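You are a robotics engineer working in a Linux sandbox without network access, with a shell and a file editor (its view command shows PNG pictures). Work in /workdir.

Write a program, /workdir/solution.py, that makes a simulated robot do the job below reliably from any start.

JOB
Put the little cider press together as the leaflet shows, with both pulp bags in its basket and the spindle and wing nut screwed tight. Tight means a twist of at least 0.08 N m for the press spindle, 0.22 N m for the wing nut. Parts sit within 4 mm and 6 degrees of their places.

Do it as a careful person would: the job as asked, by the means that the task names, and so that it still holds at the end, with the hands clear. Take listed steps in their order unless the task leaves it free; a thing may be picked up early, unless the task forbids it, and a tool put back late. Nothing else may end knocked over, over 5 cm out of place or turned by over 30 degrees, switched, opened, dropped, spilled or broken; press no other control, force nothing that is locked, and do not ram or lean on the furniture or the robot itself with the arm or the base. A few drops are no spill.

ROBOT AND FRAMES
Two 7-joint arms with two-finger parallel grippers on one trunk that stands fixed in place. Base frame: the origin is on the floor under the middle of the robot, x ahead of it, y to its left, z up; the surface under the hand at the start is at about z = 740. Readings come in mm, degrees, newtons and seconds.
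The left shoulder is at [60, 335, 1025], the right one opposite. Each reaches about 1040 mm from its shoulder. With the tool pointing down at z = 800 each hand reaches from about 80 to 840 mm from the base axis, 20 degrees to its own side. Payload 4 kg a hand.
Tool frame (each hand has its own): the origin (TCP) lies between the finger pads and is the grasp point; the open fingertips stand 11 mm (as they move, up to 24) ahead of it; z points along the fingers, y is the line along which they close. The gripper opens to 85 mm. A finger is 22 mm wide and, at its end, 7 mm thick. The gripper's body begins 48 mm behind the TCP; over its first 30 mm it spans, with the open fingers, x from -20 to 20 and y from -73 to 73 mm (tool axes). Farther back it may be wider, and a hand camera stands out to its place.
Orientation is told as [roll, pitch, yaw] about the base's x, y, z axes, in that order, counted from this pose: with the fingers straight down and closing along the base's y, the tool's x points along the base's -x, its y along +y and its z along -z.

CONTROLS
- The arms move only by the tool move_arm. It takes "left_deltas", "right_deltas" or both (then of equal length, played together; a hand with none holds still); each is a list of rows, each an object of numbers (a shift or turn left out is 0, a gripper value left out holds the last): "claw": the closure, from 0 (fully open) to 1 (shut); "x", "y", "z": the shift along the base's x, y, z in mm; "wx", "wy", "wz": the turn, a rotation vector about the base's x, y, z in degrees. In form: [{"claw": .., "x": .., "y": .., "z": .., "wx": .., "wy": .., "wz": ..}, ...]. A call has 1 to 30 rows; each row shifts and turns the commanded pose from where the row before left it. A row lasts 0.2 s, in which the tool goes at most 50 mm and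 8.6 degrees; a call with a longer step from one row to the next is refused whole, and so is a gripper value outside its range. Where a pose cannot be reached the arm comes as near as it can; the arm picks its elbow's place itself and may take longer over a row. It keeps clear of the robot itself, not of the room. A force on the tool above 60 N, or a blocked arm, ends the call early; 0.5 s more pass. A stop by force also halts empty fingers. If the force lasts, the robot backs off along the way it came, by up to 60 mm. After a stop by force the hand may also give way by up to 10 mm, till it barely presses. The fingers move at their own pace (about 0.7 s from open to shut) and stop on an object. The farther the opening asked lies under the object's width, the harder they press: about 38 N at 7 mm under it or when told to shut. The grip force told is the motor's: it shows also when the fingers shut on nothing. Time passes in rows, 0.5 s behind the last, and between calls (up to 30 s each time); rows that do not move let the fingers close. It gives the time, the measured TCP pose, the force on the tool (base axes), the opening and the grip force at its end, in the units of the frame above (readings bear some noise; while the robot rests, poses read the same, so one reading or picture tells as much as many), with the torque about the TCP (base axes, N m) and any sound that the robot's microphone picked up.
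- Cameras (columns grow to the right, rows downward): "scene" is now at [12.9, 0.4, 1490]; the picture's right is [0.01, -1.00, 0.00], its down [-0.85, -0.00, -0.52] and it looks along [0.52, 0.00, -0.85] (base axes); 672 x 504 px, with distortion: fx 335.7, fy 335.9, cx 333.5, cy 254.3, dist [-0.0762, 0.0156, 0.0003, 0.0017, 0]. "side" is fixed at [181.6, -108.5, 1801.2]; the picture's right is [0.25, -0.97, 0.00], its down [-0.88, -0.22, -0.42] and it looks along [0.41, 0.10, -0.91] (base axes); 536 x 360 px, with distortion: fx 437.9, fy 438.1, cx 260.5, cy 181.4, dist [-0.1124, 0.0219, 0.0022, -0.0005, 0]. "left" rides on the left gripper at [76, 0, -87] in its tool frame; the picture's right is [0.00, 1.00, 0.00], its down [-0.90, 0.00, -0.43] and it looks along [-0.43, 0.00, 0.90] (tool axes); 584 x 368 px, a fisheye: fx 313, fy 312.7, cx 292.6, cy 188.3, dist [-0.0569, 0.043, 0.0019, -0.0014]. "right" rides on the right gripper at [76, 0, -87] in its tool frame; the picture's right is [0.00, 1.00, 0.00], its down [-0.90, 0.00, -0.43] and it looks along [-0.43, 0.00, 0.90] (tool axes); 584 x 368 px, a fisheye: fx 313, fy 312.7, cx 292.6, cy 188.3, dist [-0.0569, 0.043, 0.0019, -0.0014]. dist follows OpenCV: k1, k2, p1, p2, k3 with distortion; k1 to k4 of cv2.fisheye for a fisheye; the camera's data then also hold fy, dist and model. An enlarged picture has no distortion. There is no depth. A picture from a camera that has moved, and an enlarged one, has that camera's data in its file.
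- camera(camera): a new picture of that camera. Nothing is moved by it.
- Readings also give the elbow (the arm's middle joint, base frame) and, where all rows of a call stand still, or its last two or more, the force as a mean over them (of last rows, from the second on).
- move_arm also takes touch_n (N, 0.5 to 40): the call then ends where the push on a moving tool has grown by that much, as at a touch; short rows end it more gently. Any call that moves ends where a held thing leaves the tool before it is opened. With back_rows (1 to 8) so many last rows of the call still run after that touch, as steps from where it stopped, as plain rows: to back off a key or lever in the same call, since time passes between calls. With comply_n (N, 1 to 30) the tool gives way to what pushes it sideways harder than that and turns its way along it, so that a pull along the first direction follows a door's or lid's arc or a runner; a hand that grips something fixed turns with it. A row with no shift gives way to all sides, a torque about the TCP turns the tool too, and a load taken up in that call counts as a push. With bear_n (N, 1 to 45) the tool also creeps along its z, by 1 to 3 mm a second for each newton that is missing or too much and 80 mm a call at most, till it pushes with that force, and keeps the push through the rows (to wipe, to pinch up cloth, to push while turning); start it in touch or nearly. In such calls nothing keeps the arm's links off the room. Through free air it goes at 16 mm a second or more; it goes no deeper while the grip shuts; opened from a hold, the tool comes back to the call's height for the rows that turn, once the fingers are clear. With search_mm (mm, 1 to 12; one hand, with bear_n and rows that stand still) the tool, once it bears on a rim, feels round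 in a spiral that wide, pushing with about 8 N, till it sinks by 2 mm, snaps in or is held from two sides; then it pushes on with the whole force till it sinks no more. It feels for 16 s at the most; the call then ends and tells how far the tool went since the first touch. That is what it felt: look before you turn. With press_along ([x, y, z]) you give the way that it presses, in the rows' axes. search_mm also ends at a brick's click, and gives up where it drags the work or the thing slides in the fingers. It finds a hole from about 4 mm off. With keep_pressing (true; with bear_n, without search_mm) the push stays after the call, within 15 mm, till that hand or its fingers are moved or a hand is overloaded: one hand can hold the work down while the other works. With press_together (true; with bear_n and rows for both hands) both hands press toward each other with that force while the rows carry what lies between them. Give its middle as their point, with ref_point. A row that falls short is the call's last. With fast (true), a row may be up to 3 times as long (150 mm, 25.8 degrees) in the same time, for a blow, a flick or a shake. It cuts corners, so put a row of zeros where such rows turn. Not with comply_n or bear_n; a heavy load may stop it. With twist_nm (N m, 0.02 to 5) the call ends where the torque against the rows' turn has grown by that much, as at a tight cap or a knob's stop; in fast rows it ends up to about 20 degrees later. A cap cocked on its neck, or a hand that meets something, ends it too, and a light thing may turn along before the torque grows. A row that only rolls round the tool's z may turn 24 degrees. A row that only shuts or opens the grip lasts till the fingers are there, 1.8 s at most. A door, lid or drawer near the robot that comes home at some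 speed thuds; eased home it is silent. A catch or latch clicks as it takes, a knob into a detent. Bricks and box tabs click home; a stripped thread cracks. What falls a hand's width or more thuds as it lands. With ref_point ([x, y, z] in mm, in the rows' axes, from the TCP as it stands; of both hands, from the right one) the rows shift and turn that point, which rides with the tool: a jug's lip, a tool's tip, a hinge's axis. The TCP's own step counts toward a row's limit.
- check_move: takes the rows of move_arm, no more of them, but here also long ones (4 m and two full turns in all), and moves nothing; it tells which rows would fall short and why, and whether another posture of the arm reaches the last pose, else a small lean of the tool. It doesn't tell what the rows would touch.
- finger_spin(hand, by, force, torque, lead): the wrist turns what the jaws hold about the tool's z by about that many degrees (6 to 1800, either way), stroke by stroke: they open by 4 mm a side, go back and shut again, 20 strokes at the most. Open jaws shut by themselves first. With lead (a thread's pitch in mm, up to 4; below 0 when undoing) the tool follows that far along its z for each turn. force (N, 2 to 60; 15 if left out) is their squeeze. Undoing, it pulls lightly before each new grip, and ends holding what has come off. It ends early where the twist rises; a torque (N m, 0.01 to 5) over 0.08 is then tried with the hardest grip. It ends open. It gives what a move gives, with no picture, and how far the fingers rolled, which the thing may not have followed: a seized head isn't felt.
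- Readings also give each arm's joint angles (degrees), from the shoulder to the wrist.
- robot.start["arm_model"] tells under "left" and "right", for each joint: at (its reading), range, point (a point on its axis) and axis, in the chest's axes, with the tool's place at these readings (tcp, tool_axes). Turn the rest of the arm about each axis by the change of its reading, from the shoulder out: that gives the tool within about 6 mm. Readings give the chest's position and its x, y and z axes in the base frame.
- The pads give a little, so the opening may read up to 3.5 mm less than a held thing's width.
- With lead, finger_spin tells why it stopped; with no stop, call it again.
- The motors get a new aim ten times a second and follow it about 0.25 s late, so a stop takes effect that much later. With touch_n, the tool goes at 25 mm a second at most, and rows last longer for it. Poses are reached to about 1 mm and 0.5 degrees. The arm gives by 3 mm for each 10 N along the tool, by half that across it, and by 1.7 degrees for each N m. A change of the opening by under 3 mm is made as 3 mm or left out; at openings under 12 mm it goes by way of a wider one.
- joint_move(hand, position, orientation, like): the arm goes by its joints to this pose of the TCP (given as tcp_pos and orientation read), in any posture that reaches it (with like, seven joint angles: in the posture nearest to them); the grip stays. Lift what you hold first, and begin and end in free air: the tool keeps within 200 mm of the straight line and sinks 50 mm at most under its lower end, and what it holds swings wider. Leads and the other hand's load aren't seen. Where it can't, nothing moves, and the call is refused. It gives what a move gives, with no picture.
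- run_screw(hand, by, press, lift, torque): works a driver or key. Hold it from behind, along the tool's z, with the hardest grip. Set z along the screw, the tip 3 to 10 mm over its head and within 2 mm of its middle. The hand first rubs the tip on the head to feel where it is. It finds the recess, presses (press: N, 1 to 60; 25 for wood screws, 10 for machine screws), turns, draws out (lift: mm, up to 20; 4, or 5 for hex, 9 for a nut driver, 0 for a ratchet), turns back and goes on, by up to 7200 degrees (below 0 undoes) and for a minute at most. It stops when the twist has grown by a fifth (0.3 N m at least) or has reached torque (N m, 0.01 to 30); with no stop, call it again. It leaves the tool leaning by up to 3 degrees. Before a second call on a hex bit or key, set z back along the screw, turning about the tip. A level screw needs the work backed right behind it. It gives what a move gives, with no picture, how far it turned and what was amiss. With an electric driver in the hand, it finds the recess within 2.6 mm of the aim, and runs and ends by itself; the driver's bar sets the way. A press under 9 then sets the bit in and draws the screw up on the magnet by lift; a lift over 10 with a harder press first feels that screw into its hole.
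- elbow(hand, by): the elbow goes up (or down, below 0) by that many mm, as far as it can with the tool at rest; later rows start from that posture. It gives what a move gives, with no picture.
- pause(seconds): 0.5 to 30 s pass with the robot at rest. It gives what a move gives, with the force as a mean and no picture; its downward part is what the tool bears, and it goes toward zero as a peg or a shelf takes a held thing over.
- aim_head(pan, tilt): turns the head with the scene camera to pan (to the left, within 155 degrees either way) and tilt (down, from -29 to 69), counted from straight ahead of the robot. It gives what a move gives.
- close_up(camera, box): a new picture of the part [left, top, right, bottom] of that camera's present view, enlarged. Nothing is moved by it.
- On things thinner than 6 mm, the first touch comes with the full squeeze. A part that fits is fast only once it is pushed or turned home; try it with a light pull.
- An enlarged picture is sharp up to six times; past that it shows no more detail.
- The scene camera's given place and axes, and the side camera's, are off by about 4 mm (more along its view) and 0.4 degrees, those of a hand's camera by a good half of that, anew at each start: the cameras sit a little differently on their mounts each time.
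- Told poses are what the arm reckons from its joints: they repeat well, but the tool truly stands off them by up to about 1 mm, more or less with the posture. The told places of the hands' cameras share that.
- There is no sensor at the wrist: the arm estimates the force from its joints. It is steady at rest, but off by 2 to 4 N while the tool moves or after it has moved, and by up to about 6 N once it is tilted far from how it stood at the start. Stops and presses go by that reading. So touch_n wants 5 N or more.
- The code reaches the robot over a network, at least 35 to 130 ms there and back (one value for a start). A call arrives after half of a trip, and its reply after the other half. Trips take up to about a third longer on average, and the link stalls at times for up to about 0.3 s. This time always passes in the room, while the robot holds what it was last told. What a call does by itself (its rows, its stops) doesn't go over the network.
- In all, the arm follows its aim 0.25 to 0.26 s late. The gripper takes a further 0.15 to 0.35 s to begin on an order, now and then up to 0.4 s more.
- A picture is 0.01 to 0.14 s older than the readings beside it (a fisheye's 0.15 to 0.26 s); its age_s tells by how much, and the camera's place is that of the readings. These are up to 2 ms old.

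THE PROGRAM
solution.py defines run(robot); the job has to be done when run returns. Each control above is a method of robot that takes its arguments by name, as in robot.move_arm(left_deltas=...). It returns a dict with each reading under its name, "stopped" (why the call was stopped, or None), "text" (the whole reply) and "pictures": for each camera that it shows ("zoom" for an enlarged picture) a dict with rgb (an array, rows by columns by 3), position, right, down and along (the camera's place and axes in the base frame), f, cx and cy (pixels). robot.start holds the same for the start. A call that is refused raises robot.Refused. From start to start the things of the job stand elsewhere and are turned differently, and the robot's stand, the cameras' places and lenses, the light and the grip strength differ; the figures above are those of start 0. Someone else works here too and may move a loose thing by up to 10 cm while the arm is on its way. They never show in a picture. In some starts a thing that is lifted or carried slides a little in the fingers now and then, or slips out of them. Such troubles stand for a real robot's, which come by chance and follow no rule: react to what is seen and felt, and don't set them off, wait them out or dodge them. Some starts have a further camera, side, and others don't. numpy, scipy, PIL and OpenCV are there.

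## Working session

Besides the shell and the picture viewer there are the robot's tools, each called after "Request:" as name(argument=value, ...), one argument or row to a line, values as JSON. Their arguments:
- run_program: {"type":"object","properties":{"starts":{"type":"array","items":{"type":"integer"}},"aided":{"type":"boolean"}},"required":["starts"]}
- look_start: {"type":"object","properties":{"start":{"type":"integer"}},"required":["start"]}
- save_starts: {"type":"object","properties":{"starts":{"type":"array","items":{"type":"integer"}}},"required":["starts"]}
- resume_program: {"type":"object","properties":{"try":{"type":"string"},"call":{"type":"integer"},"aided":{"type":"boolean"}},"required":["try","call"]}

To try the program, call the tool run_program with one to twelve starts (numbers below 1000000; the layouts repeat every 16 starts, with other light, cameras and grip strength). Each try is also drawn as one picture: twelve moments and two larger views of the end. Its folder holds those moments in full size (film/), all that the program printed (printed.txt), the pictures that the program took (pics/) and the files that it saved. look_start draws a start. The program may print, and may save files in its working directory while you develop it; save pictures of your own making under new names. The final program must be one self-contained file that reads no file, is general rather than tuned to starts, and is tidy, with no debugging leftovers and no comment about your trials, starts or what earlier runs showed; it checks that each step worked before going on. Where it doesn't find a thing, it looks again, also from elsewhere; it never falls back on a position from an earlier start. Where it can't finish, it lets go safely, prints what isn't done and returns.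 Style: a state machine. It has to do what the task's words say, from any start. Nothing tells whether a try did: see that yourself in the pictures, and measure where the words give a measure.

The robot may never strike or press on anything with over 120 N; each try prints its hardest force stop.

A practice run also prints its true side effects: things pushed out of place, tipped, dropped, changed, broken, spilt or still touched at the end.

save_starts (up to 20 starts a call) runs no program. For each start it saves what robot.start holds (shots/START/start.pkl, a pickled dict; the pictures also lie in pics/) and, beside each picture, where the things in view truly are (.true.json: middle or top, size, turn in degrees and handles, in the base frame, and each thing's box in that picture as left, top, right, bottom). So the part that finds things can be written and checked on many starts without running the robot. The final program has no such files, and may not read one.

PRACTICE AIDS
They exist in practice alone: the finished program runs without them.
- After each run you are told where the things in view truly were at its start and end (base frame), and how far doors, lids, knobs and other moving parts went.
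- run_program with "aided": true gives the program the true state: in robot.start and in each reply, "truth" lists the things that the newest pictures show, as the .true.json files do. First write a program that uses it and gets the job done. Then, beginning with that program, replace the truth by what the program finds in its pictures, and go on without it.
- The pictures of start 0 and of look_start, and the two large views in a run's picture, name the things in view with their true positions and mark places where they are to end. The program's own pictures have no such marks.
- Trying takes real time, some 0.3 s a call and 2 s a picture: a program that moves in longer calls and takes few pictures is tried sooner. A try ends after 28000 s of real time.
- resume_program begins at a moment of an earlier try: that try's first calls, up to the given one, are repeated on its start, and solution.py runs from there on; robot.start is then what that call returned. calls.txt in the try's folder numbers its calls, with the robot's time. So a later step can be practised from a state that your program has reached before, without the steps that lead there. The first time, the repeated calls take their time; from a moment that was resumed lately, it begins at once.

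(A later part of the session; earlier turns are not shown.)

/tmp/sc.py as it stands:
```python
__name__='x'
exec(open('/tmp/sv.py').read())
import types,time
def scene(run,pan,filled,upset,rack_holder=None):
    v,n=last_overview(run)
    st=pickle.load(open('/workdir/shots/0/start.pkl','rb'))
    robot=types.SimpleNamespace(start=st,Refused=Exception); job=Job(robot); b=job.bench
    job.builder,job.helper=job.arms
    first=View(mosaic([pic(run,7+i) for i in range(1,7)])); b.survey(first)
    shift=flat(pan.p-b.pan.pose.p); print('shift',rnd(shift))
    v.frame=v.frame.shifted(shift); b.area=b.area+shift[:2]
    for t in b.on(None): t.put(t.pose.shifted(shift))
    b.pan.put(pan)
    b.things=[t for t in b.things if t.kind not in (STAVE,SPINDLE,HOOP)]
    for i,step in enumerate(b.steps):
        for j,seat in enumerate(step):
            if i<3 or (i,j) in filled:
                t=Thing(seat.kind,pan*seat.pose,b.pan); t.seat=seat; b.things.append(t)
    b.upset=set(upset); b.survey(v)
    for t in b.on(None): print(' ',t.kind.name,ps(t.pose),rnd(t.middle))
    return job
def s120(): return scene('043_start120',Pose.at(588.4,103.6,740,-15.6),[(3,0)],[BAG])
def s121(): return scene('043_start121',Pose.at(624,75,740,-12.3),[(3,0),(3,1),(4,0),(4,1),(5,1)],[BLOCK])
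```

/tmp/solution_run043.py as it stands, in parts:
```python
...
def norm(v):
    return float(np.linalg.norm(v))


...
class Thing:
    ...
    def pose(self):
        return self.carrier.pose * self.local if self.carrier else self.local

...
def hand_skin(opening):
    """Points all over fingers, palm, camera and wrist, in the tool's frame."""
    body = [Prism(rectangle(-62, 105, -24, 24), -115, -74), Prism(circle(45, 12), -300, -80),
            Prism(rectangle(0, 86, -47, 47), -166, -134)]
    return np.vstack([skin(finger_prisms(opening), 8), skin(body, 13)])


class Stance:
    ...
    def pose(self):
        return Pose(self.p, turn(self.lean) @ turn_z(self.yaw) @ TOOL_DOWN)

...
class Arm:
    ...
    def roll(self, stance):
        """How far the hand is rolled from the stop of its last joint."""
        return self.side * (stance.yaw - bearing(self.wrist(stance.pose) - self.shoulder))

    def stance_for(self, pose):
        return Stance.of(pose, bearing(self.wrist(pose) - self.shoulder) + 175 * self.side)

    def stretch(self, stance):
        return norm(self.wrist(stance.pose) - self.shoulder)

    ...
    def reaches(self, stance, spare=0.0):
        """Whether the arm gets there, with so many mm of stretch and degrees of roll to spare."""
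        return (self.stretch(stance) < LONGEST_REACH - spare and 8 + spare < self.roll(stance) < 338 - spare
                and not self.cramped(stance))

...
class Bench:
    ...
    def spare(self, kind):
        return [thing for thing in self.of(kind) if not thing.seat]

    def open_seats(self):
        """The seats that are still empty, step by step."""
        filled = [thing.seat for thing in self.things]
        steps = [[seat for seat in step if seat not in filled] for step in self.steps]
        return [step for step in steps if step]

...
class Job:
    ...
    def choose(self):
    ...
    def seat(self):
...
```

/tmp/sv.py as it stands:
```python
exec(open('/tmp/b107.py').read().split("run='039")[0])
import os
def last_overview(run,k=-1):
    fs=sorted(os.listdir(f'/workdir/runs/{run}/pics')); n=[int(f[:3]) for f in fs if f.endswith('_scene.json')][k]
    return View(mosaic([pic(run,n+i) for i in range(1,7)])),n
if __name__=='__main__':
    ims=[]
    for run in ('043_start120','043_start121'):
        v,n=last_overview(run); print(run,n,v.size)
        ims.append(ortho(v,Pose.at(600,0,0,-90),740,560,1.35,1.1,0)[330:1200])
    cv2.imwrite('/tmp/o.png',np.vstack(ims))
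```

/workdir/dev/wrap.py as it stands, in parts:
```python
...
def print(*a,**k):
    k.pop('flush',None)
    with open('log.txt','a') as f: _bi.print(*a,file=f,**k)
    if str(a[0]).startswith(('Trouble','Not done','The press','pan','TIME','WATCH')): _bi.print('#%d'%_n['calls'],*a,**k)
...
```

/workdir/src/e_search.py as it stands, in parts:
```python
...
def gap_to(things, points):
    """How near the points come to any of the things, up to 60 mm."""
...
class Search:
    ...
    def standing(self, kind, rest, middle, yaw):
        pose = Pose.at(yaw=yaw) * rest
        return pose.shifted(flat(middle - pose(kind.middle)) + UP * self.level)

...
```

```bash
cd /workdir && cat src/d_arm.py; cat runs/043_start121/printed.txt; ls runs/043_start121/pics | grep scene.json; cat /tmp/b107.py | head -30
```

```text
# ---------------------------------------------------------------- the arms

CAMERA = Pose((75.6, 0, -86.5), np.array([[0, 1, 0], [-0.9027, 0, -0.4302], [-0.4302, 0, 0.9027]]).T)
WRIST_TO_TCP = 309.5
UPPER_ARM, FOREARM = 420.8, 314.4
LONGEST_REACH = 724.0


class Trouble(Exception):
    """A step did not go as planned."""


class Lost(Trouble):
    """The held part has left the fingers."""


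def finger_prisms(opening):
    """Fingers and palm in the tool's frame."""
    inner, tip = opening / 2, fingertip(opening)
    pieces = [(11, inner, inner + 8, tip - 20, tip), (11, inner, inner + 11, tip - 38, tip - 20),
              (15, inner + 1, inner + 25, tip - 52, tip - 35), (19, 0.5 * inner + 6, 50 + 0.5 * inner, -80, tip - 52)]
    return [Prism(rectangle(-x, x, *sorted((s * y0, s * y1))), z0, z1, 10) for s in (1, -1)
            for x, y0, y1, z0, z1 in pieces] + [Prism(rectangle(-20, 20, -35, 35), -80, -48, 10)]


@functools.cache
def hand_skin(opening):
    """Points all over fingers, palm, camera and wrist, in the tool's frame."""
    body = [Prism(rectangle(-62, 105, -24, 24), -115, -74), Prism(circle(45, 12), -300, -80),
            Prism(rectangle(0, 86, -47, 47), -166, -134)]
    return np.vstack([skin(finger_prisms(opening), 8), skin(body, 13)])


class Stance:
    """A place of the tool: its TCP, its yaw counted through whole turns, and its lean as a level rotation vector."""

    def __init__(self, p, yaw, lean=(0, 0, 0)):
        self.p, self.yaw, self.lean = np.array(p, float), float(yaw), np.array(lean, float)

    @staticmethod
    def of(pose, near_yaw):
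        lean = swing(-UP, pose.R[:, 2])
        yaw = bearing(turn(-lean) @ -pose.R[:, 0])
        return Stance(pose.p, near_yaw + wrap(yaw - near_yaw), lean)

    @property
    def pose(self):
        return Pose(self.p, turn(self.lean) @ turn_z(self.yaw) @ TOOL_DOWN)

    def shifted(self, by):
        return Stance(self.p + by, self.yaw, self.lean)

    def at_height(self, z):
        return self.shifted(UP * (z - self.p[2]))

    def angle_to(self, other):
        return float(np.hypot(other.yaw - self.yaw, norm(other.lean - self.lean)))

    def toward(self, other, share):
        return Stance(self.p + (other.p - self.p) * share, self.yaw + (other.yaw - self.yaw) * share,
                      self.lean + (other.lean - self.lean) * share)

    def steps(self, other, length, angle):
        count = max(1, int(np.ceil(max(norm(other.p - self.p) / length, self.angle_to(other) / angle))))
        return [self.toward(other, (i + 1) / count) for i in range(count)]


def row_between(a, b):
    step = np.r_[b.p - a.p, turn_vector(b.pose.R @ a.pose.R.T)]
    return dict(zip(("x", "y", "z", "wx", "wy", "wz"), map(float, step)))


class Link:
    """The robot with its latest readings."""

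    def __init__(self, robot):
        self.robot, self.readings = robot, dict(robot.start)

    def call(self, name, **arguments):
        try:
            reply = getattr(self.robot, name)(**arguments)
        except self.robot.Refused as refusal:
            raise Trouble(f"{name} was refused: {refusal}") from refusal
        self.readings.update(reply)
        return reply

    def enlarge(self, camera, whole, pixels):
        """An enlarged picture that holds these pixels of the camera's whole present view."""
        low, high = pixels.min(0).clip(0, whole.size - 30), pixels.max(0).clip(30, whole.size)
        box = np.r_[np.floor(low), np.ceil(np.maximum(high, low + 30))]
        return self.call("close_up", camera=camera, box=[int(b) for b in box])["pictures"]["zoom"]


class Arm:
    def __init__(self, link, name):
        self.link, self.name, self.side = link, name, 1 if name == "left" else -1
        self.shoulder = vec(60, 335 * self.side, 1025)
        self.lens = link.robot.start["pictures"][name]
        self.mount = np.zeros(6)
        self.bias = np.zeros(3)
        self.load = self.grip = self.hold = None
        self.home = Stance((320, 450 * self.side, 1060), 60 * self.side)
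        self.goal = self.stance

    def reading(self, name):
        return np.array(self.link.readings[f"{self.name}_{name}"], float)

    @property
    def opening(self):
        return float(self.reading("opening"))

    @property
    def pose(self):
        """The tool's measured pose, as the latest picture's camera data would tell it."""
        axes = Rotation.from_euler("xyz", self.reading("orientation"), degrees=True).as_matrix()
        return Pose(self.reading("tcp_pos") + self.bias, axes @ TOOL_DOWN)

    @property
    def stance(self):
        pose = self.pose
        forearm = bearing(self.wrist(pose) - self.reading("elbow"))
        return Stance.of(pose, forearm + self.side * (180 - self.reading("joint angles")[6]))

    @staticmethod
    def wrist(pose):
        return pose.p - WRIST_TO_TCP * pose.R[:, 2]

    def roll(self, stance):
        """How far the hand is rolled from the stop of its last joint."""
        return self.side * (stance.yaw - bearing(self.wrist(stance.pose) - self.shoulder))

    def stance_for(self, pose):
        return Stance.of(pose, bearing(self.wrist(pose) - self.shoulder) + 175 * self.side)

    def stretch(self, stance):
        return norm(self.wrist(stance.pose) - self.shoulder)

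    def spans(self, spot, spare=0.0):
        """Whether a spot on the table is near enough for the upright hand."""
        return norm(flat(spot - self.shoulder)) < 695 - spare

    def cramped(self, stance):
        """Whether the wrist would come too near the shoulder or bend too far."""
        pose = stance.pose
        span = self.wrist(pose) - self.shoulder
        length = min(norm(span), LONGEST_REACH)
        if length < 260 + 2 * norm(stance.lean):
            return True
        bend = np.degrees(np.arccos((length ** 2 + FOREARM ** 2 - UPPER_ARM ** 2) / (2 * length * FOREARM)))
        forearm = turn(unit(np.cross(UP, span)) * bend) @ span
        return angle_between(forearm, pose.R[:, 2]) > 112

    def reaches(self, stance, spare=0.0):
        """Whether the arm gets there, with so many mm of stretch and degrees of roll to spare."""
        return (self.stretch(stance) < LONGEST_REACH - spare and 8 + spare < self.roll(stance) < 338 - spare
                and not self.cramped(stance))

    def eased(self, stance, spare=1.0):
        """The stance, brought within reach.

        A cramped hand leans less; a far one leans toward the shoulder, about the fingertips or the load's foot.
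        """
        for _ in range(12):
            if norm(stance.lean) < 20 or not self.cramped(stance):
                break
            stance = Stance(stance.p, stance.yaw, 0.93 * stance.lean)
        pivot = stance.pose(self.load.local.p if self.load else vec(0, 0, 22))
        for _ in range(4):
            excess = self.stretch(stance) - (LONGEST_REACH - spare)
            if excess < 0.2:
                break
            axis = unit(np.cross(UP, self.shoulder - pivot))
            angle = np.degrees(excess / norm(self.wrist(stance.pose) - pivot))
            stance = Stance.of(stance.pose.turned_about(pivot, axis * angle), stance.yaw)
        roll = self.roll(stance)
        return Stance(stance.p, stance.yaw + self.side * (np.clip(roll, 9, 337) - roll), stance.lean)

    def outline(self, opening):
        """Points all over the hand and its load, in the tool's frame."""
        points = hand_skin(round(opening))
        return np.vstack([points, self.load.local(self.load.kind.skin)]) if self.load else points

    def play(self, rows, **options):
        """Sends rows. Gives whether they all ran."""
        for first in range(0, len(rows), 30):
            reply = self.link.call("move_arm", **{f"{self.name}_deltas": rows[first:first + 30]}, **options)
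            if reply["stopped"] or options.get("bear_n"):
                self.goal = self.stance
            self.check_load()
            if reply["stopped"]:
                return False
        return True

    def check_load(self):
        if self.load and self.opening < self.grip.width - 4.5:
            raise Lost(f"the {self.load.kind.name} has left the fingers")

    def rows(self, path, pace):
        rows, here = [], self.goal
        for stance in path:
            for step in here.steps(stance, pace, 8.0):
                rows.append(row_between(here, step))
                here = step
        self.goal = here
        return rows

    def move(self, *path):
        """Goes through free air along the stances."""
        measured = self.stance
        if norm(measured.p - self.goal.p) > 1.5 or measured.angle_to(self.goal) > 0.7:
            self.goal = measured
        if not self.play(self.rows(path, 40) + [{"x": 0.0}]):
            raise Trouble(f"the {self.name} arm was stopped: {self.link.readings['stopped']}")
        if norm(self.pose.p - self.goal.p) > 15 or self.stance.angle_to(self.goal) > 5:
            self.goal = self.stance
            raise Trouble(f"the {self.name} arm fell short")

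    def settle(self, stance, within=0.4):
        """Goes to a nearby stance and takes out what the play in the joints leaves."""
        for _ in range(4):
            measured = self.stance
            off = norm(measured.p - stance.p)
            if off < within and measured.angle_to(stance) < 0.35:
                break
            self.goal = measured
            self.play(self.rows([measured.toward(stance, 1 if off > 1.5 else 0.65)], 15) + [{"x": 0.0}])
        self.goal = stance

    def feel(self, *path, force=8.0, pace=4.5):
        """Goes slowly along the stances. Gives whether it got there without a touch."""
        return self.play(self.rows(path, pace), touch_n=force)

    def bear(self, force, rows=3, **options):
        self.play([{"x": 0.0}] * rows, bear_n=force, **options)

    @staticmethod
    def closure(opening):
        return float(np.interp(opening, [0, 12.4, 25.2, 42.4, 64.3, 85.2], [1, 0.85, 0.7, 0.5, 0.25, 0]))

    def set_opening(self, opening):
        self.play([{"claw": self.closure(opening)}])

    def look(self, points, screens=()):
        """An enlarged picture of the points from the hand's camera."""
        frame = self.pose * CAMERA
        whole = View(dict(self.lens, position=frame.p, right=frame.R[:, 0], down=frame.R[:, 1], along=frame.R[:, 2]))
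        view = View(self.link.enlarge(self.name, whole, whole.project(points)), self.mount, screens)
        view.tool = view.told * CAMERA.inverse()
        view.screens.append((finger_prisms(self.opening), view.tool))
        shift = view.tool.p - self.pose.p
        self.bias, self.goal = self.bias + shift, self.goal.shifted(shift)
        return view

    def facing(self, point, distance, roll):
        """The stance in which the camera looks at a point."""
        stance = Stance((0, 0, 0), bearing(point - self.shoulder) + self.side * roll)
        return self.eased(stance.shifted(point - (stance.pose * CAMERA)(vec(0, 0, distance))))
Trouble while the robot takes the part: the fingers did not get the block.
Trouble while the robot sets the part down within the builder's reach: the right arm fell short.
Trouble while the robot puts the part into its seat: the block has left the fingers.
Trouble while the robot chooses the next part and the way to take it: no hand can take the block.
Trouble while the robot chooses the next part and the way to take it: no hand can take the block.
Trouble while the robot chooses the next part and the way to take it: no hand can take the block.
Trouble while the robot chooses the next part and the way to take it: no hand can take the block.
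Trouble while the robot chooses the next part and the way to take it: no hand can take the block.
Trouble while the robot chooses the next part and the way to take it: no hand can take the block.
Trouble while the robot chooses the next part and the way to take it: no hand can take the block.
Not done: block, washer, wing nut.
000_scene.json
005_scene.json
302_scene.json
338_scene.json
389_scene.json
509_scene.json
598_scene.json
619_scene.json
668_scene.json
701_scene.json
755_scene.json
767_scene.json
779_scene.json
791_scene.json
803_scene.json
815_scene.json
exec(open('/workdir/dev/vis.py').read())
from PIL import Image
def pic(run,n):
    d=json.load(open(f'/workdir/runs/{run}/pics/{n:03d}_zoom.json')); d['rgb']=np.array(Image.open(f'/workdir/runs/{run}/pics/{n:03d}_zoom.png').convert('RGB')); return d
run='039_start107'
pan=Pose.at(599.1,193.75,740,114.4)
ims=[]
for n in (425,427,485,487,498,501):
    v=View(pic(run,n))
    im=cv2.resize(v.rgb[:,:,::-1],None,fx=1,fy=1).copy()
    txt=f'{n}'
    for s in (1,-1):
        place=pan*Pose.at(27*s,0,PAN_FLOOR,90-90*s)
        pose,share=match_seated(v,BAG,place,pan.p)
        e=place.inverse()*pose
        print(n,s,ps(e),round(share,2))
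        if share>0.5: im=draw(v,BAG_TOP,pose,im)
    im=cv2.resize(im,(500,int(500*im.shape[0]/im.shape[1])))[:500]
    c=np.zeros((500,500,3),np.uint8); c[:im.shape[0]]=im; cv2.putText(c,txt,(5,25),0,0.8,(0,255,255),2); ims.append(c)
cv2.imwrite('/tmp/o.png',np.vstack([np.hstack(ims[:3]),np.hstack(ims[3:])]))
```

```bash
cd /workdir && sed -i 's/first=View(mosaic(\[pic(run,7+i) for i in range(1,7)\]))/first=last_overview(run,1)[0]/' /tmp/sc.py && cat > /tmp/p1.py <<'E'
exec(open('/tmp/sc.py').read())
for f in (s121,):
    job=f(); b=job.bench; seat=b.open_seats()[0][0]
    print(b.area)
    for part in b.spare(seat.kind):
        for arm in job.arms:
            for g in part.kind.grips+part.kind.spare_grips:
                if bool(g.pitch)!=part.toppled: continue
                s=arm.stance_for(part.pose*g.tool); hand=s.pose(hand_skin(round(g.opening)))
                gaps={t.kind.name:round(gap_to([t],hand).min(),1) for t in b.standing(part) if gap_to([t],hand).min()<10}
                print(arm.name,g,'reach',arm.reaches(s,6),'roll %.0f stretch %.0f lean %.0f'%(arm.roll(s),arm.stretch(s),norm(s.lean)),gaps)
    try: print(job.choose(),job.plan)
    except Trouble as t: print(t)
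E
timeout 500 python3 /tmp/p1.py; cat src/e_search.py
```

```text
shift [6.7, -4.6, 0.0]
  pan (624.0 75.0 740.0 yaw -12.3 tilt 0.0) [621.4, 63.3, 779.0]
  rack (494.7 309.2 740.0 yaw 0.3 tilt 0.0) [494.7, 309.2, 753.0]
  leaflet (847.7 151.4 740.0 yaw 0.0 tilt 90.0) [932.7, 151.4, 879.0]
  spindle holder (670.4 215.6 740.0 yaw -0.4 tilt 0.0) [670.4, 215.6, 760.0]
  block (494.7 52.6 740.0 yaw 91.3 tilt 0.0) [494.7, 52.6, 752.0]
  wing nut (660.8 400.0 740.0 yaw 0.9 tilt 0.0) [660.8, 400.0, 757.2]
  washer (623.0 320.1 740.0 yaw 0.0 tilt 0.0) [623.0, 320.1, 744.0]
[[ 791.47991943  -69.86807251]
 [ 752.97845459  412.25021362]
 [ 751.95300293  423.97146606]
 [ 748.90771484  435.33657837]
 [ 743.93518066  446.00021362]
 [ 737.1864624   455.63839722]
 [ 728.86663818  463.95822144]
 [ 719.22845459  470.7069397 ]
 [ 708.56481934  475.67947388]
 [ 697.19970703  478.72473145]
 [ 685.47845459  479.75021362]
 [ 371.64501953  479.75021362]
 [ 371.64501953 -347.78210449]
 [ 508.95230103 -347.78210449]
 [ 515.09204102 -347.5680542 ]
 [ 521.15307617 -346.56503296]
 [ 527.03448486 -344.78970337]
 [ 532.63818359 -342.271698  ]
 [ 537.87097168 -339.05288696]
 [ 542.64556885 -335.1869812 ]
 [ 689.20202637 -216.09751892]
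 [ 784.40924072  -95.67995453]
 [ 789.93096924  -83.31815338]]
left Grip(tip=(0, 0, 9), yaw=90, width=56, gap=7, pitch=0.0) reach True roll 214 stretch 521 lean 0 {'stave': np.float64(0.0), 'hoop': np.float64(0.0), 'pulp bag': np.float64(0.0), 'board': np.float64(0.0), 'block': np.float64(8.7)}
left Grip(tip=(0, 0, 9), yaw=270, width=56, gap=7, pitch=0.0) reach True roll 34 stretch 521 lean 0 {'stave': np.float64(5.9), 'hoop': np.float64(0.4)}
left Grip(tip=(0, 0, 6), yaw=0, width=22, gap=10, pitch=0.0) reach True roll 124 stretch 521 lean 0 {'pan': np.float64(0.0), 'stave': np.float64(8.2)}
left Grip(tip=(0, 0, 6), yaw=180, width=22, gap=10, pitch=0.0) reach True roll 304 stretch 521 lean 0 {'pan': np.float64(0.0), 'stave': np.float64(8.2)}
right Grip(tip=(0, 0, 9), yaw=90, width=56, gap=7, pitch=0.0) reach True roll 220 stretch 585 lean 0 {'stave': np.float64(0.0), 'hoop': np.float64(0.0), 'pulp bag': np.float64(0.0), 'board': np.float64(0.0), 'block': np.float64(8.7)}
right Grip(tip=(0, 0, 9), yaw=270, width=56, gap=7, pitch=0.0) reach True roll 40 stretch 585 lean 0 {'stave': np.float64(5.9), 'hoop': np.float64(0.4)}
right Grip(tip=(0, 0, 6), yaw=0, width=22, gap=10, pitch=0.0) reach True roll 310 stretch 585 lean 0 {'pan': np.float64(0.0), 'stave': np.float64(8.2)}
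right Grip(tip=(0, 0, 6), yaw=180, width=22, gap=10, pitch=0.0) reach True roll 130 stretch 585 lean 0 {'pan': np.float64(0.0), 'stave': np.float64(8.2)}
no hand can take the block


# ---------------------------------------------------------------- finding things

WORK_AREA = rectangle(240, 960, -640, 640)
SURE = 1.0


def gap_to(things, points):
    """How near the points come to any of the things, up to 60 mm."""
    gaps = np.full(len(points), 60.0)
    for thing in things:
        close = np.flatnonzero(((points - thing.middle) ** 2).sum(1) < (thing.kind.radius + 60) ** 2)
        local = thing.pose.inverse()(points[close])
        beyond = np.maximum(thing.kind.corners.min(0) - local, local - thing.kind.corners.max(0)).max(1) > 40
        close, local = close[~beyond], local[~beyond]
        for prism in thing.kind.bulk if len(close) else ():
            gaps[close] = np.minimum(gaps[close], prism.distance(local))
    return gaps


class Search:
    """Looks in an enlarged picture for things that stand on a level, beside things that are known."""

    def __init__(self, view, level, known=()):
        self.view, self.level, self.known = view, level, list(known)
        scale = view.pixels_per_mm(view.on_level(view.size / 2, level))
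        self.small = view.reduced(min(1.0, 1.1 / scale))
        self.scale = scale * self.small.focal[0] / view.focal[0]
        self.covered = np.zeros(self.small.rgb.shape[:2], np.uint8)
        for prisms, pose in view.screens + [thing.body for thing in known]:
            self.covered |= self.small.silhouette(prisms, pose)

    def take(self, *things):
        """Counts more things as known."""
        for thing in things:
            self.known.append(thing)
            self.covered |= self.small.silhouette(*thing.body)

    def standing(self, kind, rest, middle, yaw):
        pose = Pose.at(yaw=yaw) * rest
        return pose.shifted(flat(middle - pose(kind.middle)) + UP * self.level)

    def paint(self, kind):
        margin = cv2.dilate(self.covered, np.ones((3, 3))) > 0
        return np.where(margin, 0, kind.paint(*self.small.colours())).astype(np.float32)

    def patches(self, kind, rest, paint):
        """The middles and sizes of the patches that have the kind's colour."""
        mask = cv2.morphologyEx((paint > 0.5).astype(np.uint8), cv2.MORPH_OPEN, np.ones((3, 3)))
        boxes = cv2.connectedComponentsWithStats(mask)[2][1:]
        for x, y, width, height, area in sorted(boxes, key=lambda box: -box[4])[:30]:
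            middle = self.small.on_level((x + width / 2, y + height / 2), self.level + rest(kind.middle)[2])
            whole = self.small.silhouette(kind.bulk, self.standing(kind, rest, middle, 0)).sum()
            if inset(WORK_AREA, middle) > -60 and area > 0.15 * whole:
                yield middle, max(width, height) / self.scale / 2

    def matches(self, kind, rest, paint, middle, reach, yaws):
        """For each yaw, where near the middle the silhouette covers the colour best, and how well."""
        anchor = self.small.project(middle)
        half, slack = int(kind.radius * self.scale * 1.4) + 8, int(reach * self.scale) + 1
        corner = np.round(anchor).astype(int) - half
        window = np.float32([[1, 0, slack - corner[0]], [0, 1, slack - corner[1]]]), (2 * (half + slack),) * 2
        colour = cv2.warpAffine(paint, *window)
        hopeful = cv2.warpAffine(paint + 0.4 * self.covered.astype(np.float32), *window, borderValue=0.4)
        for yaw in yaws:
            pose = self.standing(kind, rest, middle, yaw)
            inside, muted = (self.small.silhouette(prisms, pose, corner, (2 * half, 2 * half))
                             for prisms in (kind.bulk, [prism for prism in kind.shape if prism.mute]))
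            ring = cv2.dilate(inside, np.ones((11, 11))) - cv2.dilate(inside, np.ones((3, 3)))
            inside, ring = inside > muted, ring > muted
            scores = sum(weight * cv2.matchTemplate(image, mask.astype(np.float32), cv2.TM_CCORR) / max(mask.sum(), 1)
                         for weight, image, mask in ((1, hopeful, inside), (-0.8, colour, ring)))
            _, score, _, place = cv2.minMaxLoc(scores)
            yield pose.shifted(self.small.on_level(anchor + place - slack, middle[2]) - middle), score

    def dark_spots(self, height):
        """Where small dark spots lie on grey ground."""
        light, warm, _ = self.small.colours()
        dark = cv2.GaussianBlur(light, (0, 0), 12 * self.scale) - cv2.GaussianBlur(light, (0, 0), 2.5 * self.scale)
        dark[(self.covered > 0) | (cv2.GaussianBlur(warm, (0, 0), 4 * self.scale) > 0.15)] = 0
        rows, columns = np.nonzero((dark == cv2.dilate(dark, np.ones((21, 21)))) & (dark > 0.1))
        order = np.argsort(-dark[rows, columns])
        points = self.small.on_level(np.c_[columns, rows][order], self.level + height)
        return [point for point in points if inset(WORK_AREA, point) > 0][:30]

    def guesses(self, kind, rest, near, yaws):
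        """Poses from which to fit a kind's outline, each with a score for its colour."""
        def scattered(point, score):
            points = [point, *around(point, 7)[:8], *around(point, 15)[:8]]
            return [(self.standing(kind, rest, point, 0), score) for point in points]

        if near is not None and not kind.period:
            return scattered(near, 0.45)
        if kind.paint is None:
            return [(self.standing(kind, rest, point, 0), 0.45) for point in self.dark_spots(kind.middle[2])]
        paint, guesses = self.paint(kind), []
        for middle, reach in self.patches(kind, rest, paint) if near is None else [(near, 22)]:
            guesses += sorted(self.matches(kind, rest, paint, middle, reach, yaws), key=lambda g: -g[1])[:4]
        guesses = [guess for guess in sorted(guesses, key=lambda g: -g[1])[:8] if guess[1] > 0.3]
        if kind.period:
            return guesses
        return [guess for pose, score in guesses[:3] for guess in scattered(pose(kind.middle), score)]

    def leaflet(self):
        """The leaflet's foot is a long straight step from the table to bright paper. Gives its pose, if any."""
        light, covered = self.small.colours()[0], self.covered.astype(np.float32)
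        grid = np.moveaxis(np.mgrid[520:1080:3, -600:750:3, 0:1].astype(float), 0, -1)[:, :, 0]
        feet = [(None, -np.inf)]
        for yaw in np.arange(-21, 22, 1.5):
            points = Pose.at(z=self.level, yaw=yaw)(grid)
            pixels = self.small.project(points)
            tone = sample(light, pixels)
            behind, before = np.roll(tone, -2, 0), np.roll(tone, 2, 0)
            step = ramp(behind - before, 0.05, 0.25) * ramp(behind, -0.1, 0.1) * (before > -2.5)
            step = np.where(sample(covered, pixels) > 0, 0.5, step).astype(np.float32)[2:-2]
            shares, points = 1.6 * cv2.blur(step, (140, 1)) - 0.7 * cv2.blur(step, (164, 1)), points[2:-2]
            scores = np.where(shares > 0.6, shares - points[..., 0] / 1000, -np.inf)
            place = np.unravel_index(scores.argmax(), scores.shape)
            feet.append((Pose.at(*points[place], yaw) * LEAFLET.rest, scores[place]))
        return best(feet)[0]

    def table_front(self, nearest):
        """The x of the table's front edge: the first long line before the nearest thing, or else that thing's x."""
        points = np.moveaxis(np.mgrid[nearest + 10:nearest - 150:-2.5, -350:351:10, 0:1], 0, -1)[:, :, 0]
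        light = sample(self.view.tones(), self.view.project(points + UP * self.level))[..., 0]
        lines = np.flatnonzero(np.median(np.abs(light[2:] - light[:-2]), 1) > 0.05)
        return points[lines[0] + 1, 0, 0] if len(lines) else nearest

    def find(self, kind, near=None, yaws=None, rests=None, shunned=()):
        """The best sighting of a kind, away from the shunned points, and its score, which is 2 if flawless."""
        yaws = np.arange(0, max(kind.period, 1), 12) if yaws is None else yaws
        view = copy.copy(self.view)
        view.screens = view.screens + [thing.body for thing in self.known]
        reaches = (5, 3, 2) if self.small.size[0] > 0.7 * view.size[0] else (5, 3, 1.5, 0.8)
        sightings = [(None, 0.0)]
        for guess, score in [guess for rest in rests or [kind.rest] for guess in self.guesses(kind, rest, near, yaws)]:
            pose, share = fit(view, kind.shape, guess, (6, 6, 0, 0, 0, 8 * bool(kind.period)), reaches)
            thing = Thing(kind, pose)
            overlap = (gap_to(self.known, pose(kind.skin)) < 2).mean()
            if inset(WORK_AREA, thing.middle) > 0 and all(norm(thing.middle - point) > 20 for point in shunned):
                sightings.append((thing, score + share - 3 * max(overlap - 0.03, 0)))
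        return best(sightings)


def match_pan(view, shape, pose, depths=(0,)):
    """The pan's pose by its rim and its shape as built, from a guess that may be 20 mm and 20 degrees off."""
    rim = RIM + [replace(prism, mute=True) for prism in shape]
    rough = fit(view, rim, pose, (20, 20, 0, 0, 0, 0), (22, 14, 8, 5))[0]
    spreads = (6, 6, 8 * (len(depths) > 1), 0, 0, 8)
    fits = []
    for start, yaw, depth in itertools.product((rough, pose), (0, -9, 9, -18, 18), depths):
        guess = start.shifted(depth * unit(view.eye - start.p)) * Pose.at(yaw=yaw)
        fits.append(fit(view, shape, guess, spreads))
        if fits[-1][1] > 0.85:
            break
    return best(fits)


def match_load(view, kind, hold, pushed):
    """A held part's pose in the tool's frame, from the pose that it had there before."""
    pads = Pose.at(z=10)
    down = view.tool.R.T @ -UP

    def attempt(start, slide, tilt):
        guess = start.turned_about(pads.p, (0, tilt, 0)).shifted(slide * unit(down * [1, 0, 1]))
        pose, share = fit(view, kind.shape, view.tool * guess, (0.7, 0.2, 1, 0.2, 0.3 + 0.7 * bool(tilt), 0.3),
                          (2, 1.2, 0.7), view.tool * pads, unseen=0.7, swell=0.5)
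        return view.tool.inverse() * pose, share - 0.04 * bool(slide) - 0.06 * bool(tilt)

    found, share = best(attempt(hold, slide, 0) for slide in range(0, 28, 2))
    if pushed or share < 0.7 or kind is BAG:
        tilted = [attempt(start, slide, tilt) for start in (hold, found) for slide in (0, -3)
                  for tilt in (-16, -13, *range(-10, 11, 2), 13, 16)]
        found, share = best([(found, share)] + tilted)
    # Its rounded edges make a bag seem a little nearer to the camera than it is.
    return found.shifted(vec(-0.9, 0, 0)) if kind is BAG else found


def match_seated(view, kind, place, axis):
    """A part's pose in or near its place, where it may have slid round the press's axis or, failing that, aside."""
    shape, give = (BAG_TOP, 3) if kind is BAG else (kind.shape, 1)
    spreads = (give, give, 1, 0.5, 0.5, 2 * give * bool(kind.period))

    def attempt(angle, shift):
        guess = place.turned_about(axis, UP * angle).shifted(shift)
        pose, share = fit(view, shape, guess, spreads, (2 + give, 1.5, 0.8), swell=0.4)
        return pose, share - 0.05 * bool(angle) - 0.1 * any(shift)

    angles = (0, -4, 4, -8, 8, -12, 12, -17, 17, -22, 22) if kind in (BAG, BOARD, BLOCK, NUT) else (0,)
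    found = best(attempt(angle, np.zeros(3)) for angle in angles)
    if found[1] < 0.75 and kind is NUT:
        found = best([found] + [attempt(angle, np.zeros(3)) for angle in range(-90, 90, 5)])
    if found[1] < 0.65 and kind in (BOARD, BLOCK):
        shifts = np.vstack([around(np.zeros(3), radius)[:8] for radius in (5, 10)])
        found = best([found] + [attempt(angle, shift) for angle in (0, -8, 8) for shift in shifts])
    return found


def face_spout(views, pose):
    """The pan's pose, turned by whole sockets so that its spout lies where the views show red."""
    def redness(guess):
        points = guess([(x, y, 44) for x in (-12, 0, 12) for y in (-103, -108, -113)])
        paints = [red_paint(*sample(np.dstack(view.colours()), view.project(points)).T)[view.shows(points)]
                  for view in views]
        return np.concatenate(paints + [[0.3]]).mean()

    return max((pose * Pose.at(yaw=45 * k) for k in range(8)), key=redness)


def adjust_mount(sightings, pan, pan_spreads):
    """How a hand's camera truly sits, and the pan's pose, from views of its sockets."""
    edges = [Edges(view, SOCKETS, pose, 0.8) for view, pose in sightings]
    spreads = np.r_[2.5, 2.5, 6, 0.25, 0.25, 0.25, pan_spreads]

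    def misses(step):
        return np.concatenate([e.misses(pan.nudged(step[6:]), e.view.told.nudged(step[:6])) * e.weights for e in edges])

    step = solve(misses, spreads, 5.0)
    if np.median(np.abs(misses(step))) > 0.8:
        raise Trouble("the views of the pan do not agree")
    return step[:6], pan.nudged(step[6:])
```

```bash
cd /workdir && for d in runs/02[2-9]* runs/03* runs/04*; do if grep -q "left the fingers" $d/printed.txt 2>/dev/null; then echo "$d: $(grep 'left the fingers' $d/printed.txt | sed 's/Trouble while the robot //' | cut -c1-110 | tr '\n' '|') => $(grep -E 'Not done|put together' $d/printed.txt | cut -c1-60)"; fi; done; ls runs | sed 's/_start.*//' | sort | uniq -c | tr '\n' ' '; cat dev/fake.py
```

```text
runs/029_start51: #671 sets the part down within the builder's reach: the block has left the fingers.| => 
runs/029_start55: #309 puts the part into its seat: the hoop has left the fingers.|#727 puts the part into its seat: the washer has left the fingers.| => #957 The press is put together.
runs/034_start64: #178 puts the part into its seat: the stave has left the fingers.| => 
runs/034_start68: #554 sets the part down within the builder's reach: the block has left the fingers.|#635 sets the part down within the builder's reach: the washer has left the fingers.|#694 sets the part down within the builder's reach: the wing nut has left the fingers.| => #890 The press is put together.
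runs/034_start72: #596 sets the part down within the builder's reach: the block has left the fingers.| => #942 The press is put together.
runs/034_start75: #277 puts the part into its seat: the hoop has left the fingers.|#431 puts the part into its seat: the pulp bag has left the fingers.| => 
runs/034_start79: #156 puts the part into its seat: the stave has left the fingers.| => 
runs/036_start26:     raise Lost(f"the {self.load.kind.name} has left the fingers")|<run_path>.Lost: the pulp bag has left the fingers| => 
runs/037_start80: #80 puts the part into its seat: the stave has left the fingers.| => #1025 The press is put together.
runs/037_start81: #605 takes the part: the washer has left the fingers.|#629 sets the part down within the builder's reach: the washer has left the fingers.| => #867 The press is put together.
runs/037_start83: #444 puts the part into its seat: the pulp bag has left the fingers.|#687 sets the part down within the builder's reach: the block has left the fingers.| => #956 The press is put together.
runs/037_start85: #277 puts the part into its seat: the hoop has left the fingers.|#527 sets the part down within the builder's reach: the board has left the fingers.| => #680 Not done: board, block, block, washer, wing nut.
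runs/037_start89: #706 puts the part into its seat: the wing nut has left the fingers.| => #946 Not done: wing nut.
runs/037_start91: #134 puts the part into its seat: the stave has left the fingers.|#240 takes the part: the stave has left the fingers.|#699 puts the part into its seat: the washer has left the fingers.| => #932 The press is put together.
runs/039_start105: gets clear after trouble: the spindle has left the fingers.| => Not done: spindle, pulp bag, pulp bag, board, board, block, 
runs/039_start106: sets the part down within the builder's reach: the board has left the fingers.| => The press is put together.
runs/039_start107: sets the part down within the builder's reach: the washer has left the fingers.| => The press is put together.
runs/039_start109: puts the part into its seat: the block has left the fingers.|puts the part into its seat: the block has left the fingers.|puts the part into its seat: the wing nut has left the fingers.| => The press is put together.
runs/039_start110: sets the part down within the builder's reach: the washer has left the fingers.|takes the part: the wing nut has left the fingers.| => The press is put together.
runs/039_start111: puts the part into its seat: the board has left the fingers.|puts the part into its seat: the block has left the fingers.| => The press is put together.
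runs/039_start114: sets the part down within the builder's reach: the pulp bag has left the fingers.| => The press is put together.
runs/039_start115: puts the part into its seat: the hoop has left the fingers.| => The press is put together.
runs/043_start120: sets the part down within the builder's reach: the pulp bag has left the fingers.| => Not done: pulp bag, board, board, block, block, washer, wing
runs/043_start121: puts the part into its seat: the block has left the fingers.| => Not done: block, washer, wing nut.
runs/043_start127: puts the part into its seat: the spindle has left the fingers.| => The press is put together.
      1 002       1 003       1 004       1 005       3 006       1 007       1 008       1 009       1 010       1 011       1 012       1 013       1 014       1 015       1 016       1 017       1 018       1 019       1 020       1 021      12 022       2 023       1 024       1 025       6 026       1 027       1 028      12 029       6 030       3 031       6 032       6 033      12 034      12 035      12 036      12 037      12 038      12 039       1 040       1 041       1 042      12 043 """Kinematic stand-in: checks the planner on the 16 layouts."""
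exec(open('/workdir/dev/vis.py').read())
import time,builtins
def print(*a,**k):
    if not str(a[0]).startswith('The press'): builtins.print(*a,**k)
EXTRA={0:((666,169),(537,-332),(858,-354)),1:((618,327),(663,-168),(446,-276)),2:((715,219),(753,-228),(490,-100)),3:((621,275),(687,33),(457,-155)),5:((558,311),(632,-194),(330,-100)),6:((664,313),(745,-251),(605,-238)),7:((670,222),(600,-130),(561,-256)),9:((670,218),(588,-106),(446,-38)),10:((623,316),(539,1),(615,-259)),11:((725,364),(704,-140),(736,-5)),14:((716,203),(839,-357),(586,-330)),15:((674,315),(761,-85),(757,-233)),
 4:((570,300),(680,-200),(480,-220)),8:((667,266),(650,-380),(640,-60)),12:((610,350),(560,-300),(400,-200)),13:((660,230),(600,-350),(720,-80))}
class Fake:
    class Refused(Exception): pass
    def __init__(s,st):
        s.start=st; s.r=dict(st); s.t=0; s.calls=0
    def move_arm(s,left_deltas=None,right_deltas=None,**o):
        h='left' if left_deltas else 'right'; rows=left_deltas or right_deltas; r=s.r; s.calls+=1
        assert 1<=len(rows)<=30
        p=np.array(r[h+'_tcp_pos'],float); R=Rotation.from_euler('xyz',r[h+'_orientation'],degrees=True).as_matrix(); stop=None
        for row in rows:
            d=vec(*[row.get(k,0) for k in 'xyz']); w=vec(*[row.get(k,0) for k in ('wx','wy','wz')])
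            assert norm(d)<=50 and norm(w)<=8.6,row
            p=p+d; R=turn(w)@R; s.t+=max(.2,norm(d)/25*('touch_n' in o))
            if 'claw' in row:
                op=float(np.interp(row['claw'],[0,.25,.5,.7,.85,1],[85.2,64.3,42.4,25.2,12.4,0])); s.t+=.8
                r[h+'_opening']=op if op>1 or not J.plan else J.plan.grip.width
            if 'touch_n' in o and J.floor(h,p,R): stop='touch'; break
        if 'twist_nm' in o: stop='torque twist'; p[2]-=17*('bear_n' in o)
        s.t+=.6
        r[h+'_tcp_pos']=p; r[h+'_orientation']=Rotation.from_matrix(R).as_euler('xyz',degrees=True)
        A=J.arms[h=='right']; pose=Pose(p,R@TOOL_DOWN); w=A.wrist(pose); r[h+'_elbow']=(w+A.shoulder)/2+UP*200
        ja=list(r[h+'_joint angles']); ja[6]=180-A.roll(A.stance_for(pose)); r[h+'_joint angles']=ja
        return dict(r,stopped=stop)
    def finger_spin(s,**o): return dict(s.r,stopped='twist')
class J2(Job):
    def floor(s,h,p,R):
        A=s.arms[h=='right']; pose=Pose(p,R@TOOL_DOWN)
        if not A.load: return s.st in('calibrate','pull_pan') and pose(vec(0,0,24))[2]<776
        foot=(pose*A.load.local).p
        if s.st=='seat' and A.load.kind is not BAG:
            sp=s.bench.pan.pose(s.plan.goal.p); return norm(flat(foot-sp))<15 and foot[2]<sp[2]+s.plan.seat.release+3*(norm(flat(foot-sp))>6)
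        return s.st=='set_down' and foot[2]<740
    def survey(s):
        for a in s.arms: s.park(a)
        return s.onward()
    def pan_sightings(s,arm,vp):
        ok=[bool(s.look_from_above(arm,s.bench.pan.pose(vec(0,0,54)),125,d,r)) for d,r in vp]
        if sum(ok)<.6*len(ok): raise Trouble('views %s %s'%(arm.name,ok))
    def calibrate(s):
        s.pan_sightings(s.arms[0],[(260,(40,70)),(180,(110,130)),(250,(180,200)),(180,(250,230)),(230,(320,290))])
        s.touch_pan_floor(s.arms[0],s.bench.pan.pose.p,bearing(s.bench.pan.pose.p-s.arms[0].shoulder)+175); s.rise(s.arms[0],30)
        s.pan_sightings(s.arms[1],[(270,(30,60)),(200,(100,70)),(240,(190,150))]); s.builder,s.helper=s.arms; s.pan_is_sure=True; return State.PULL_PAN
    def sight(s,*a): pass
    def look_at_load(s,*a,**k): pass
    def look_at_pan(s,*a): pass
class V:
    screens=[]
    def clutter(s,sp,r): return np.zeros(len(sp))
Arm.look=lambda s,*a: V()
match_pan=lambda v,sh,p,*a:(p,1.)
match_seated=lambda v,k,p,a:(p*Pose.at(yaw=-8*(k is BAG and J.corrections==0 and RUNS%3==0)),1.)
fit=lambda v,sh,p,*a,**k:(p,1.)
def layout(n):
    T=truth(n); c=np.mean([p.p for k,p in T if k=='stave'],0)
    L=[(dict(pan=PAN,hoop=HOOP,bag=BAG,board=BOARD,block=BLOCK)[k],p) for k,p in T if k!='stave']
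    return [(RACK,Pose.at(c[0],c[1],740))]+L+[(k,Pose.at(*p,740,n*37*(k is NUT))) for k,p in zip((HOLDER,NUT,WASHER),EXTRA[n])]
ALL=[layout(n) for n in range(16)]
def random_layout(seed):
    g=np.random.default_rng(seed); a,b=ALL[g.integers(16)],ALL[g.integers(16)]; d=a[0][1].p-b[0][1].p
    rel=np.array([(p*Pose(k.middle)).p-L[0][1].p for L in ALL for k,p in L if k in (BAG,BOARD,BLOCK,NUT,WASHER)])[:,:2]; H=hull(rel)
    out=[(k,p.shifted(d)*Pose.at(yaw=g.uniform(0,360)*(k is PAN))) for k,p in b if k in (RACK,PAN,HOOP,HOLDER)]
    c=a[0][1].p
    for k in (BAG,BAG,BOARD,BOARD,BLOCK,BLOCK,NUT,WASHER):
        for _ in range(3000):
            xy=g.uniform(rel.min(0),rel.max(0)); p=Pose.at(*(c[:2]+xy),740,g.uniform(0,360))*Pose(-flat(k.middle))
            far=min(norm(flat(p(k.middle)-vec(60,s*335,0))) for s in (1,-1))
            if inset(H,xy)>0 and far<FAR[k] and p(k.corners)[:,0].min()>c[0]-115 and gap_to([Thing(*o) for o in out],p(k.skin)).min()>GAP: break
        out.append((k,p))
    return out
FAR={k:max(min(norm(flat(p(k.middle)-vec(60,s*335,0))) for s in (1,-1)) for L in ALL for q,p in L if q in (BAG,BOARD,BLOCK,NUT,WASHER)) for k in (BAG,BOARD,BLOCK,NUT,WASHER)}
GAP=18
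if sys.argv[1]=='stats':
    print(FAR[BAG]); print(sorted(round(gap_to([Thing(*o) for o in L if o[1] is not p],p(k.skin)).min()) for L in ALL for k,p in L if k in FAR)); print([(rnd(L[0][1].p[:2],0),[rnd(p.p[:2]-L[0][1].p[:2],0) for k,p in L if k is PAN]) for L in ALL]); sys.exit()
RUNS=0
for n in map(int,sys.argv[1:]):
    RUNS+=1; L=ALL[n] if n<16 else random_layout(n); R=Fake(load(f'/workdir/shots/{n%16}/start.pkl')); J=J2(R); B=J.bench; B.overview=V()
    for k,p in L: B.add(k,p)
    c=L[0][1].p; o=hull(np.vstack([t.corners for t in B.things])); B.area=hull(np.vstack([o,o*[0,1]+[c[0]-120,0]]))
    B.add(LEAFLET,Pose.at(c[0]+360,c[1]-250,740)*LEAFLET.rest)
    st=State.SURVEY; log=[]; t0=time.time(); bad=''
    for i in range(200):
        if st is State.END: break
        J.st=st.name.lower()
        try: nx=getattr(J,J.st)()
        except Trouble as e:
            bad='TROUBLE %s %s %s pan %s'%(J.st,e,[ps(t.pose) for t in B.spare(B.open_seats()[0][0].kind)][:2] if B.open_seats() else '',ps(B.pan.pose)); break
        if st is State.CHOOSE and nx is State.PICK and J.plan.part.kind is not STAVE:
            P=J.plan; log.append('%s:%s%s'%(P.part.kind.name[-5:],P.arm.name[0],'' if P.seat else '>(%.0f,%.0f)L%.0f'%(*P.goal.p[:2],norm(P.pick.lean))))
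        st=nx
    print(n,bad or 'ok','%.0fs cpu %.0f'%(R.t,time.time()-t0),' '.join(l for l in log if '>' in l),flush=True)
```

```bash
cd /workdir && timeout 300 python3 /tmp/sv.py
```

```text
043_start120 636 [1878.  847.]
043_start121 815 [1874.  846.]
```

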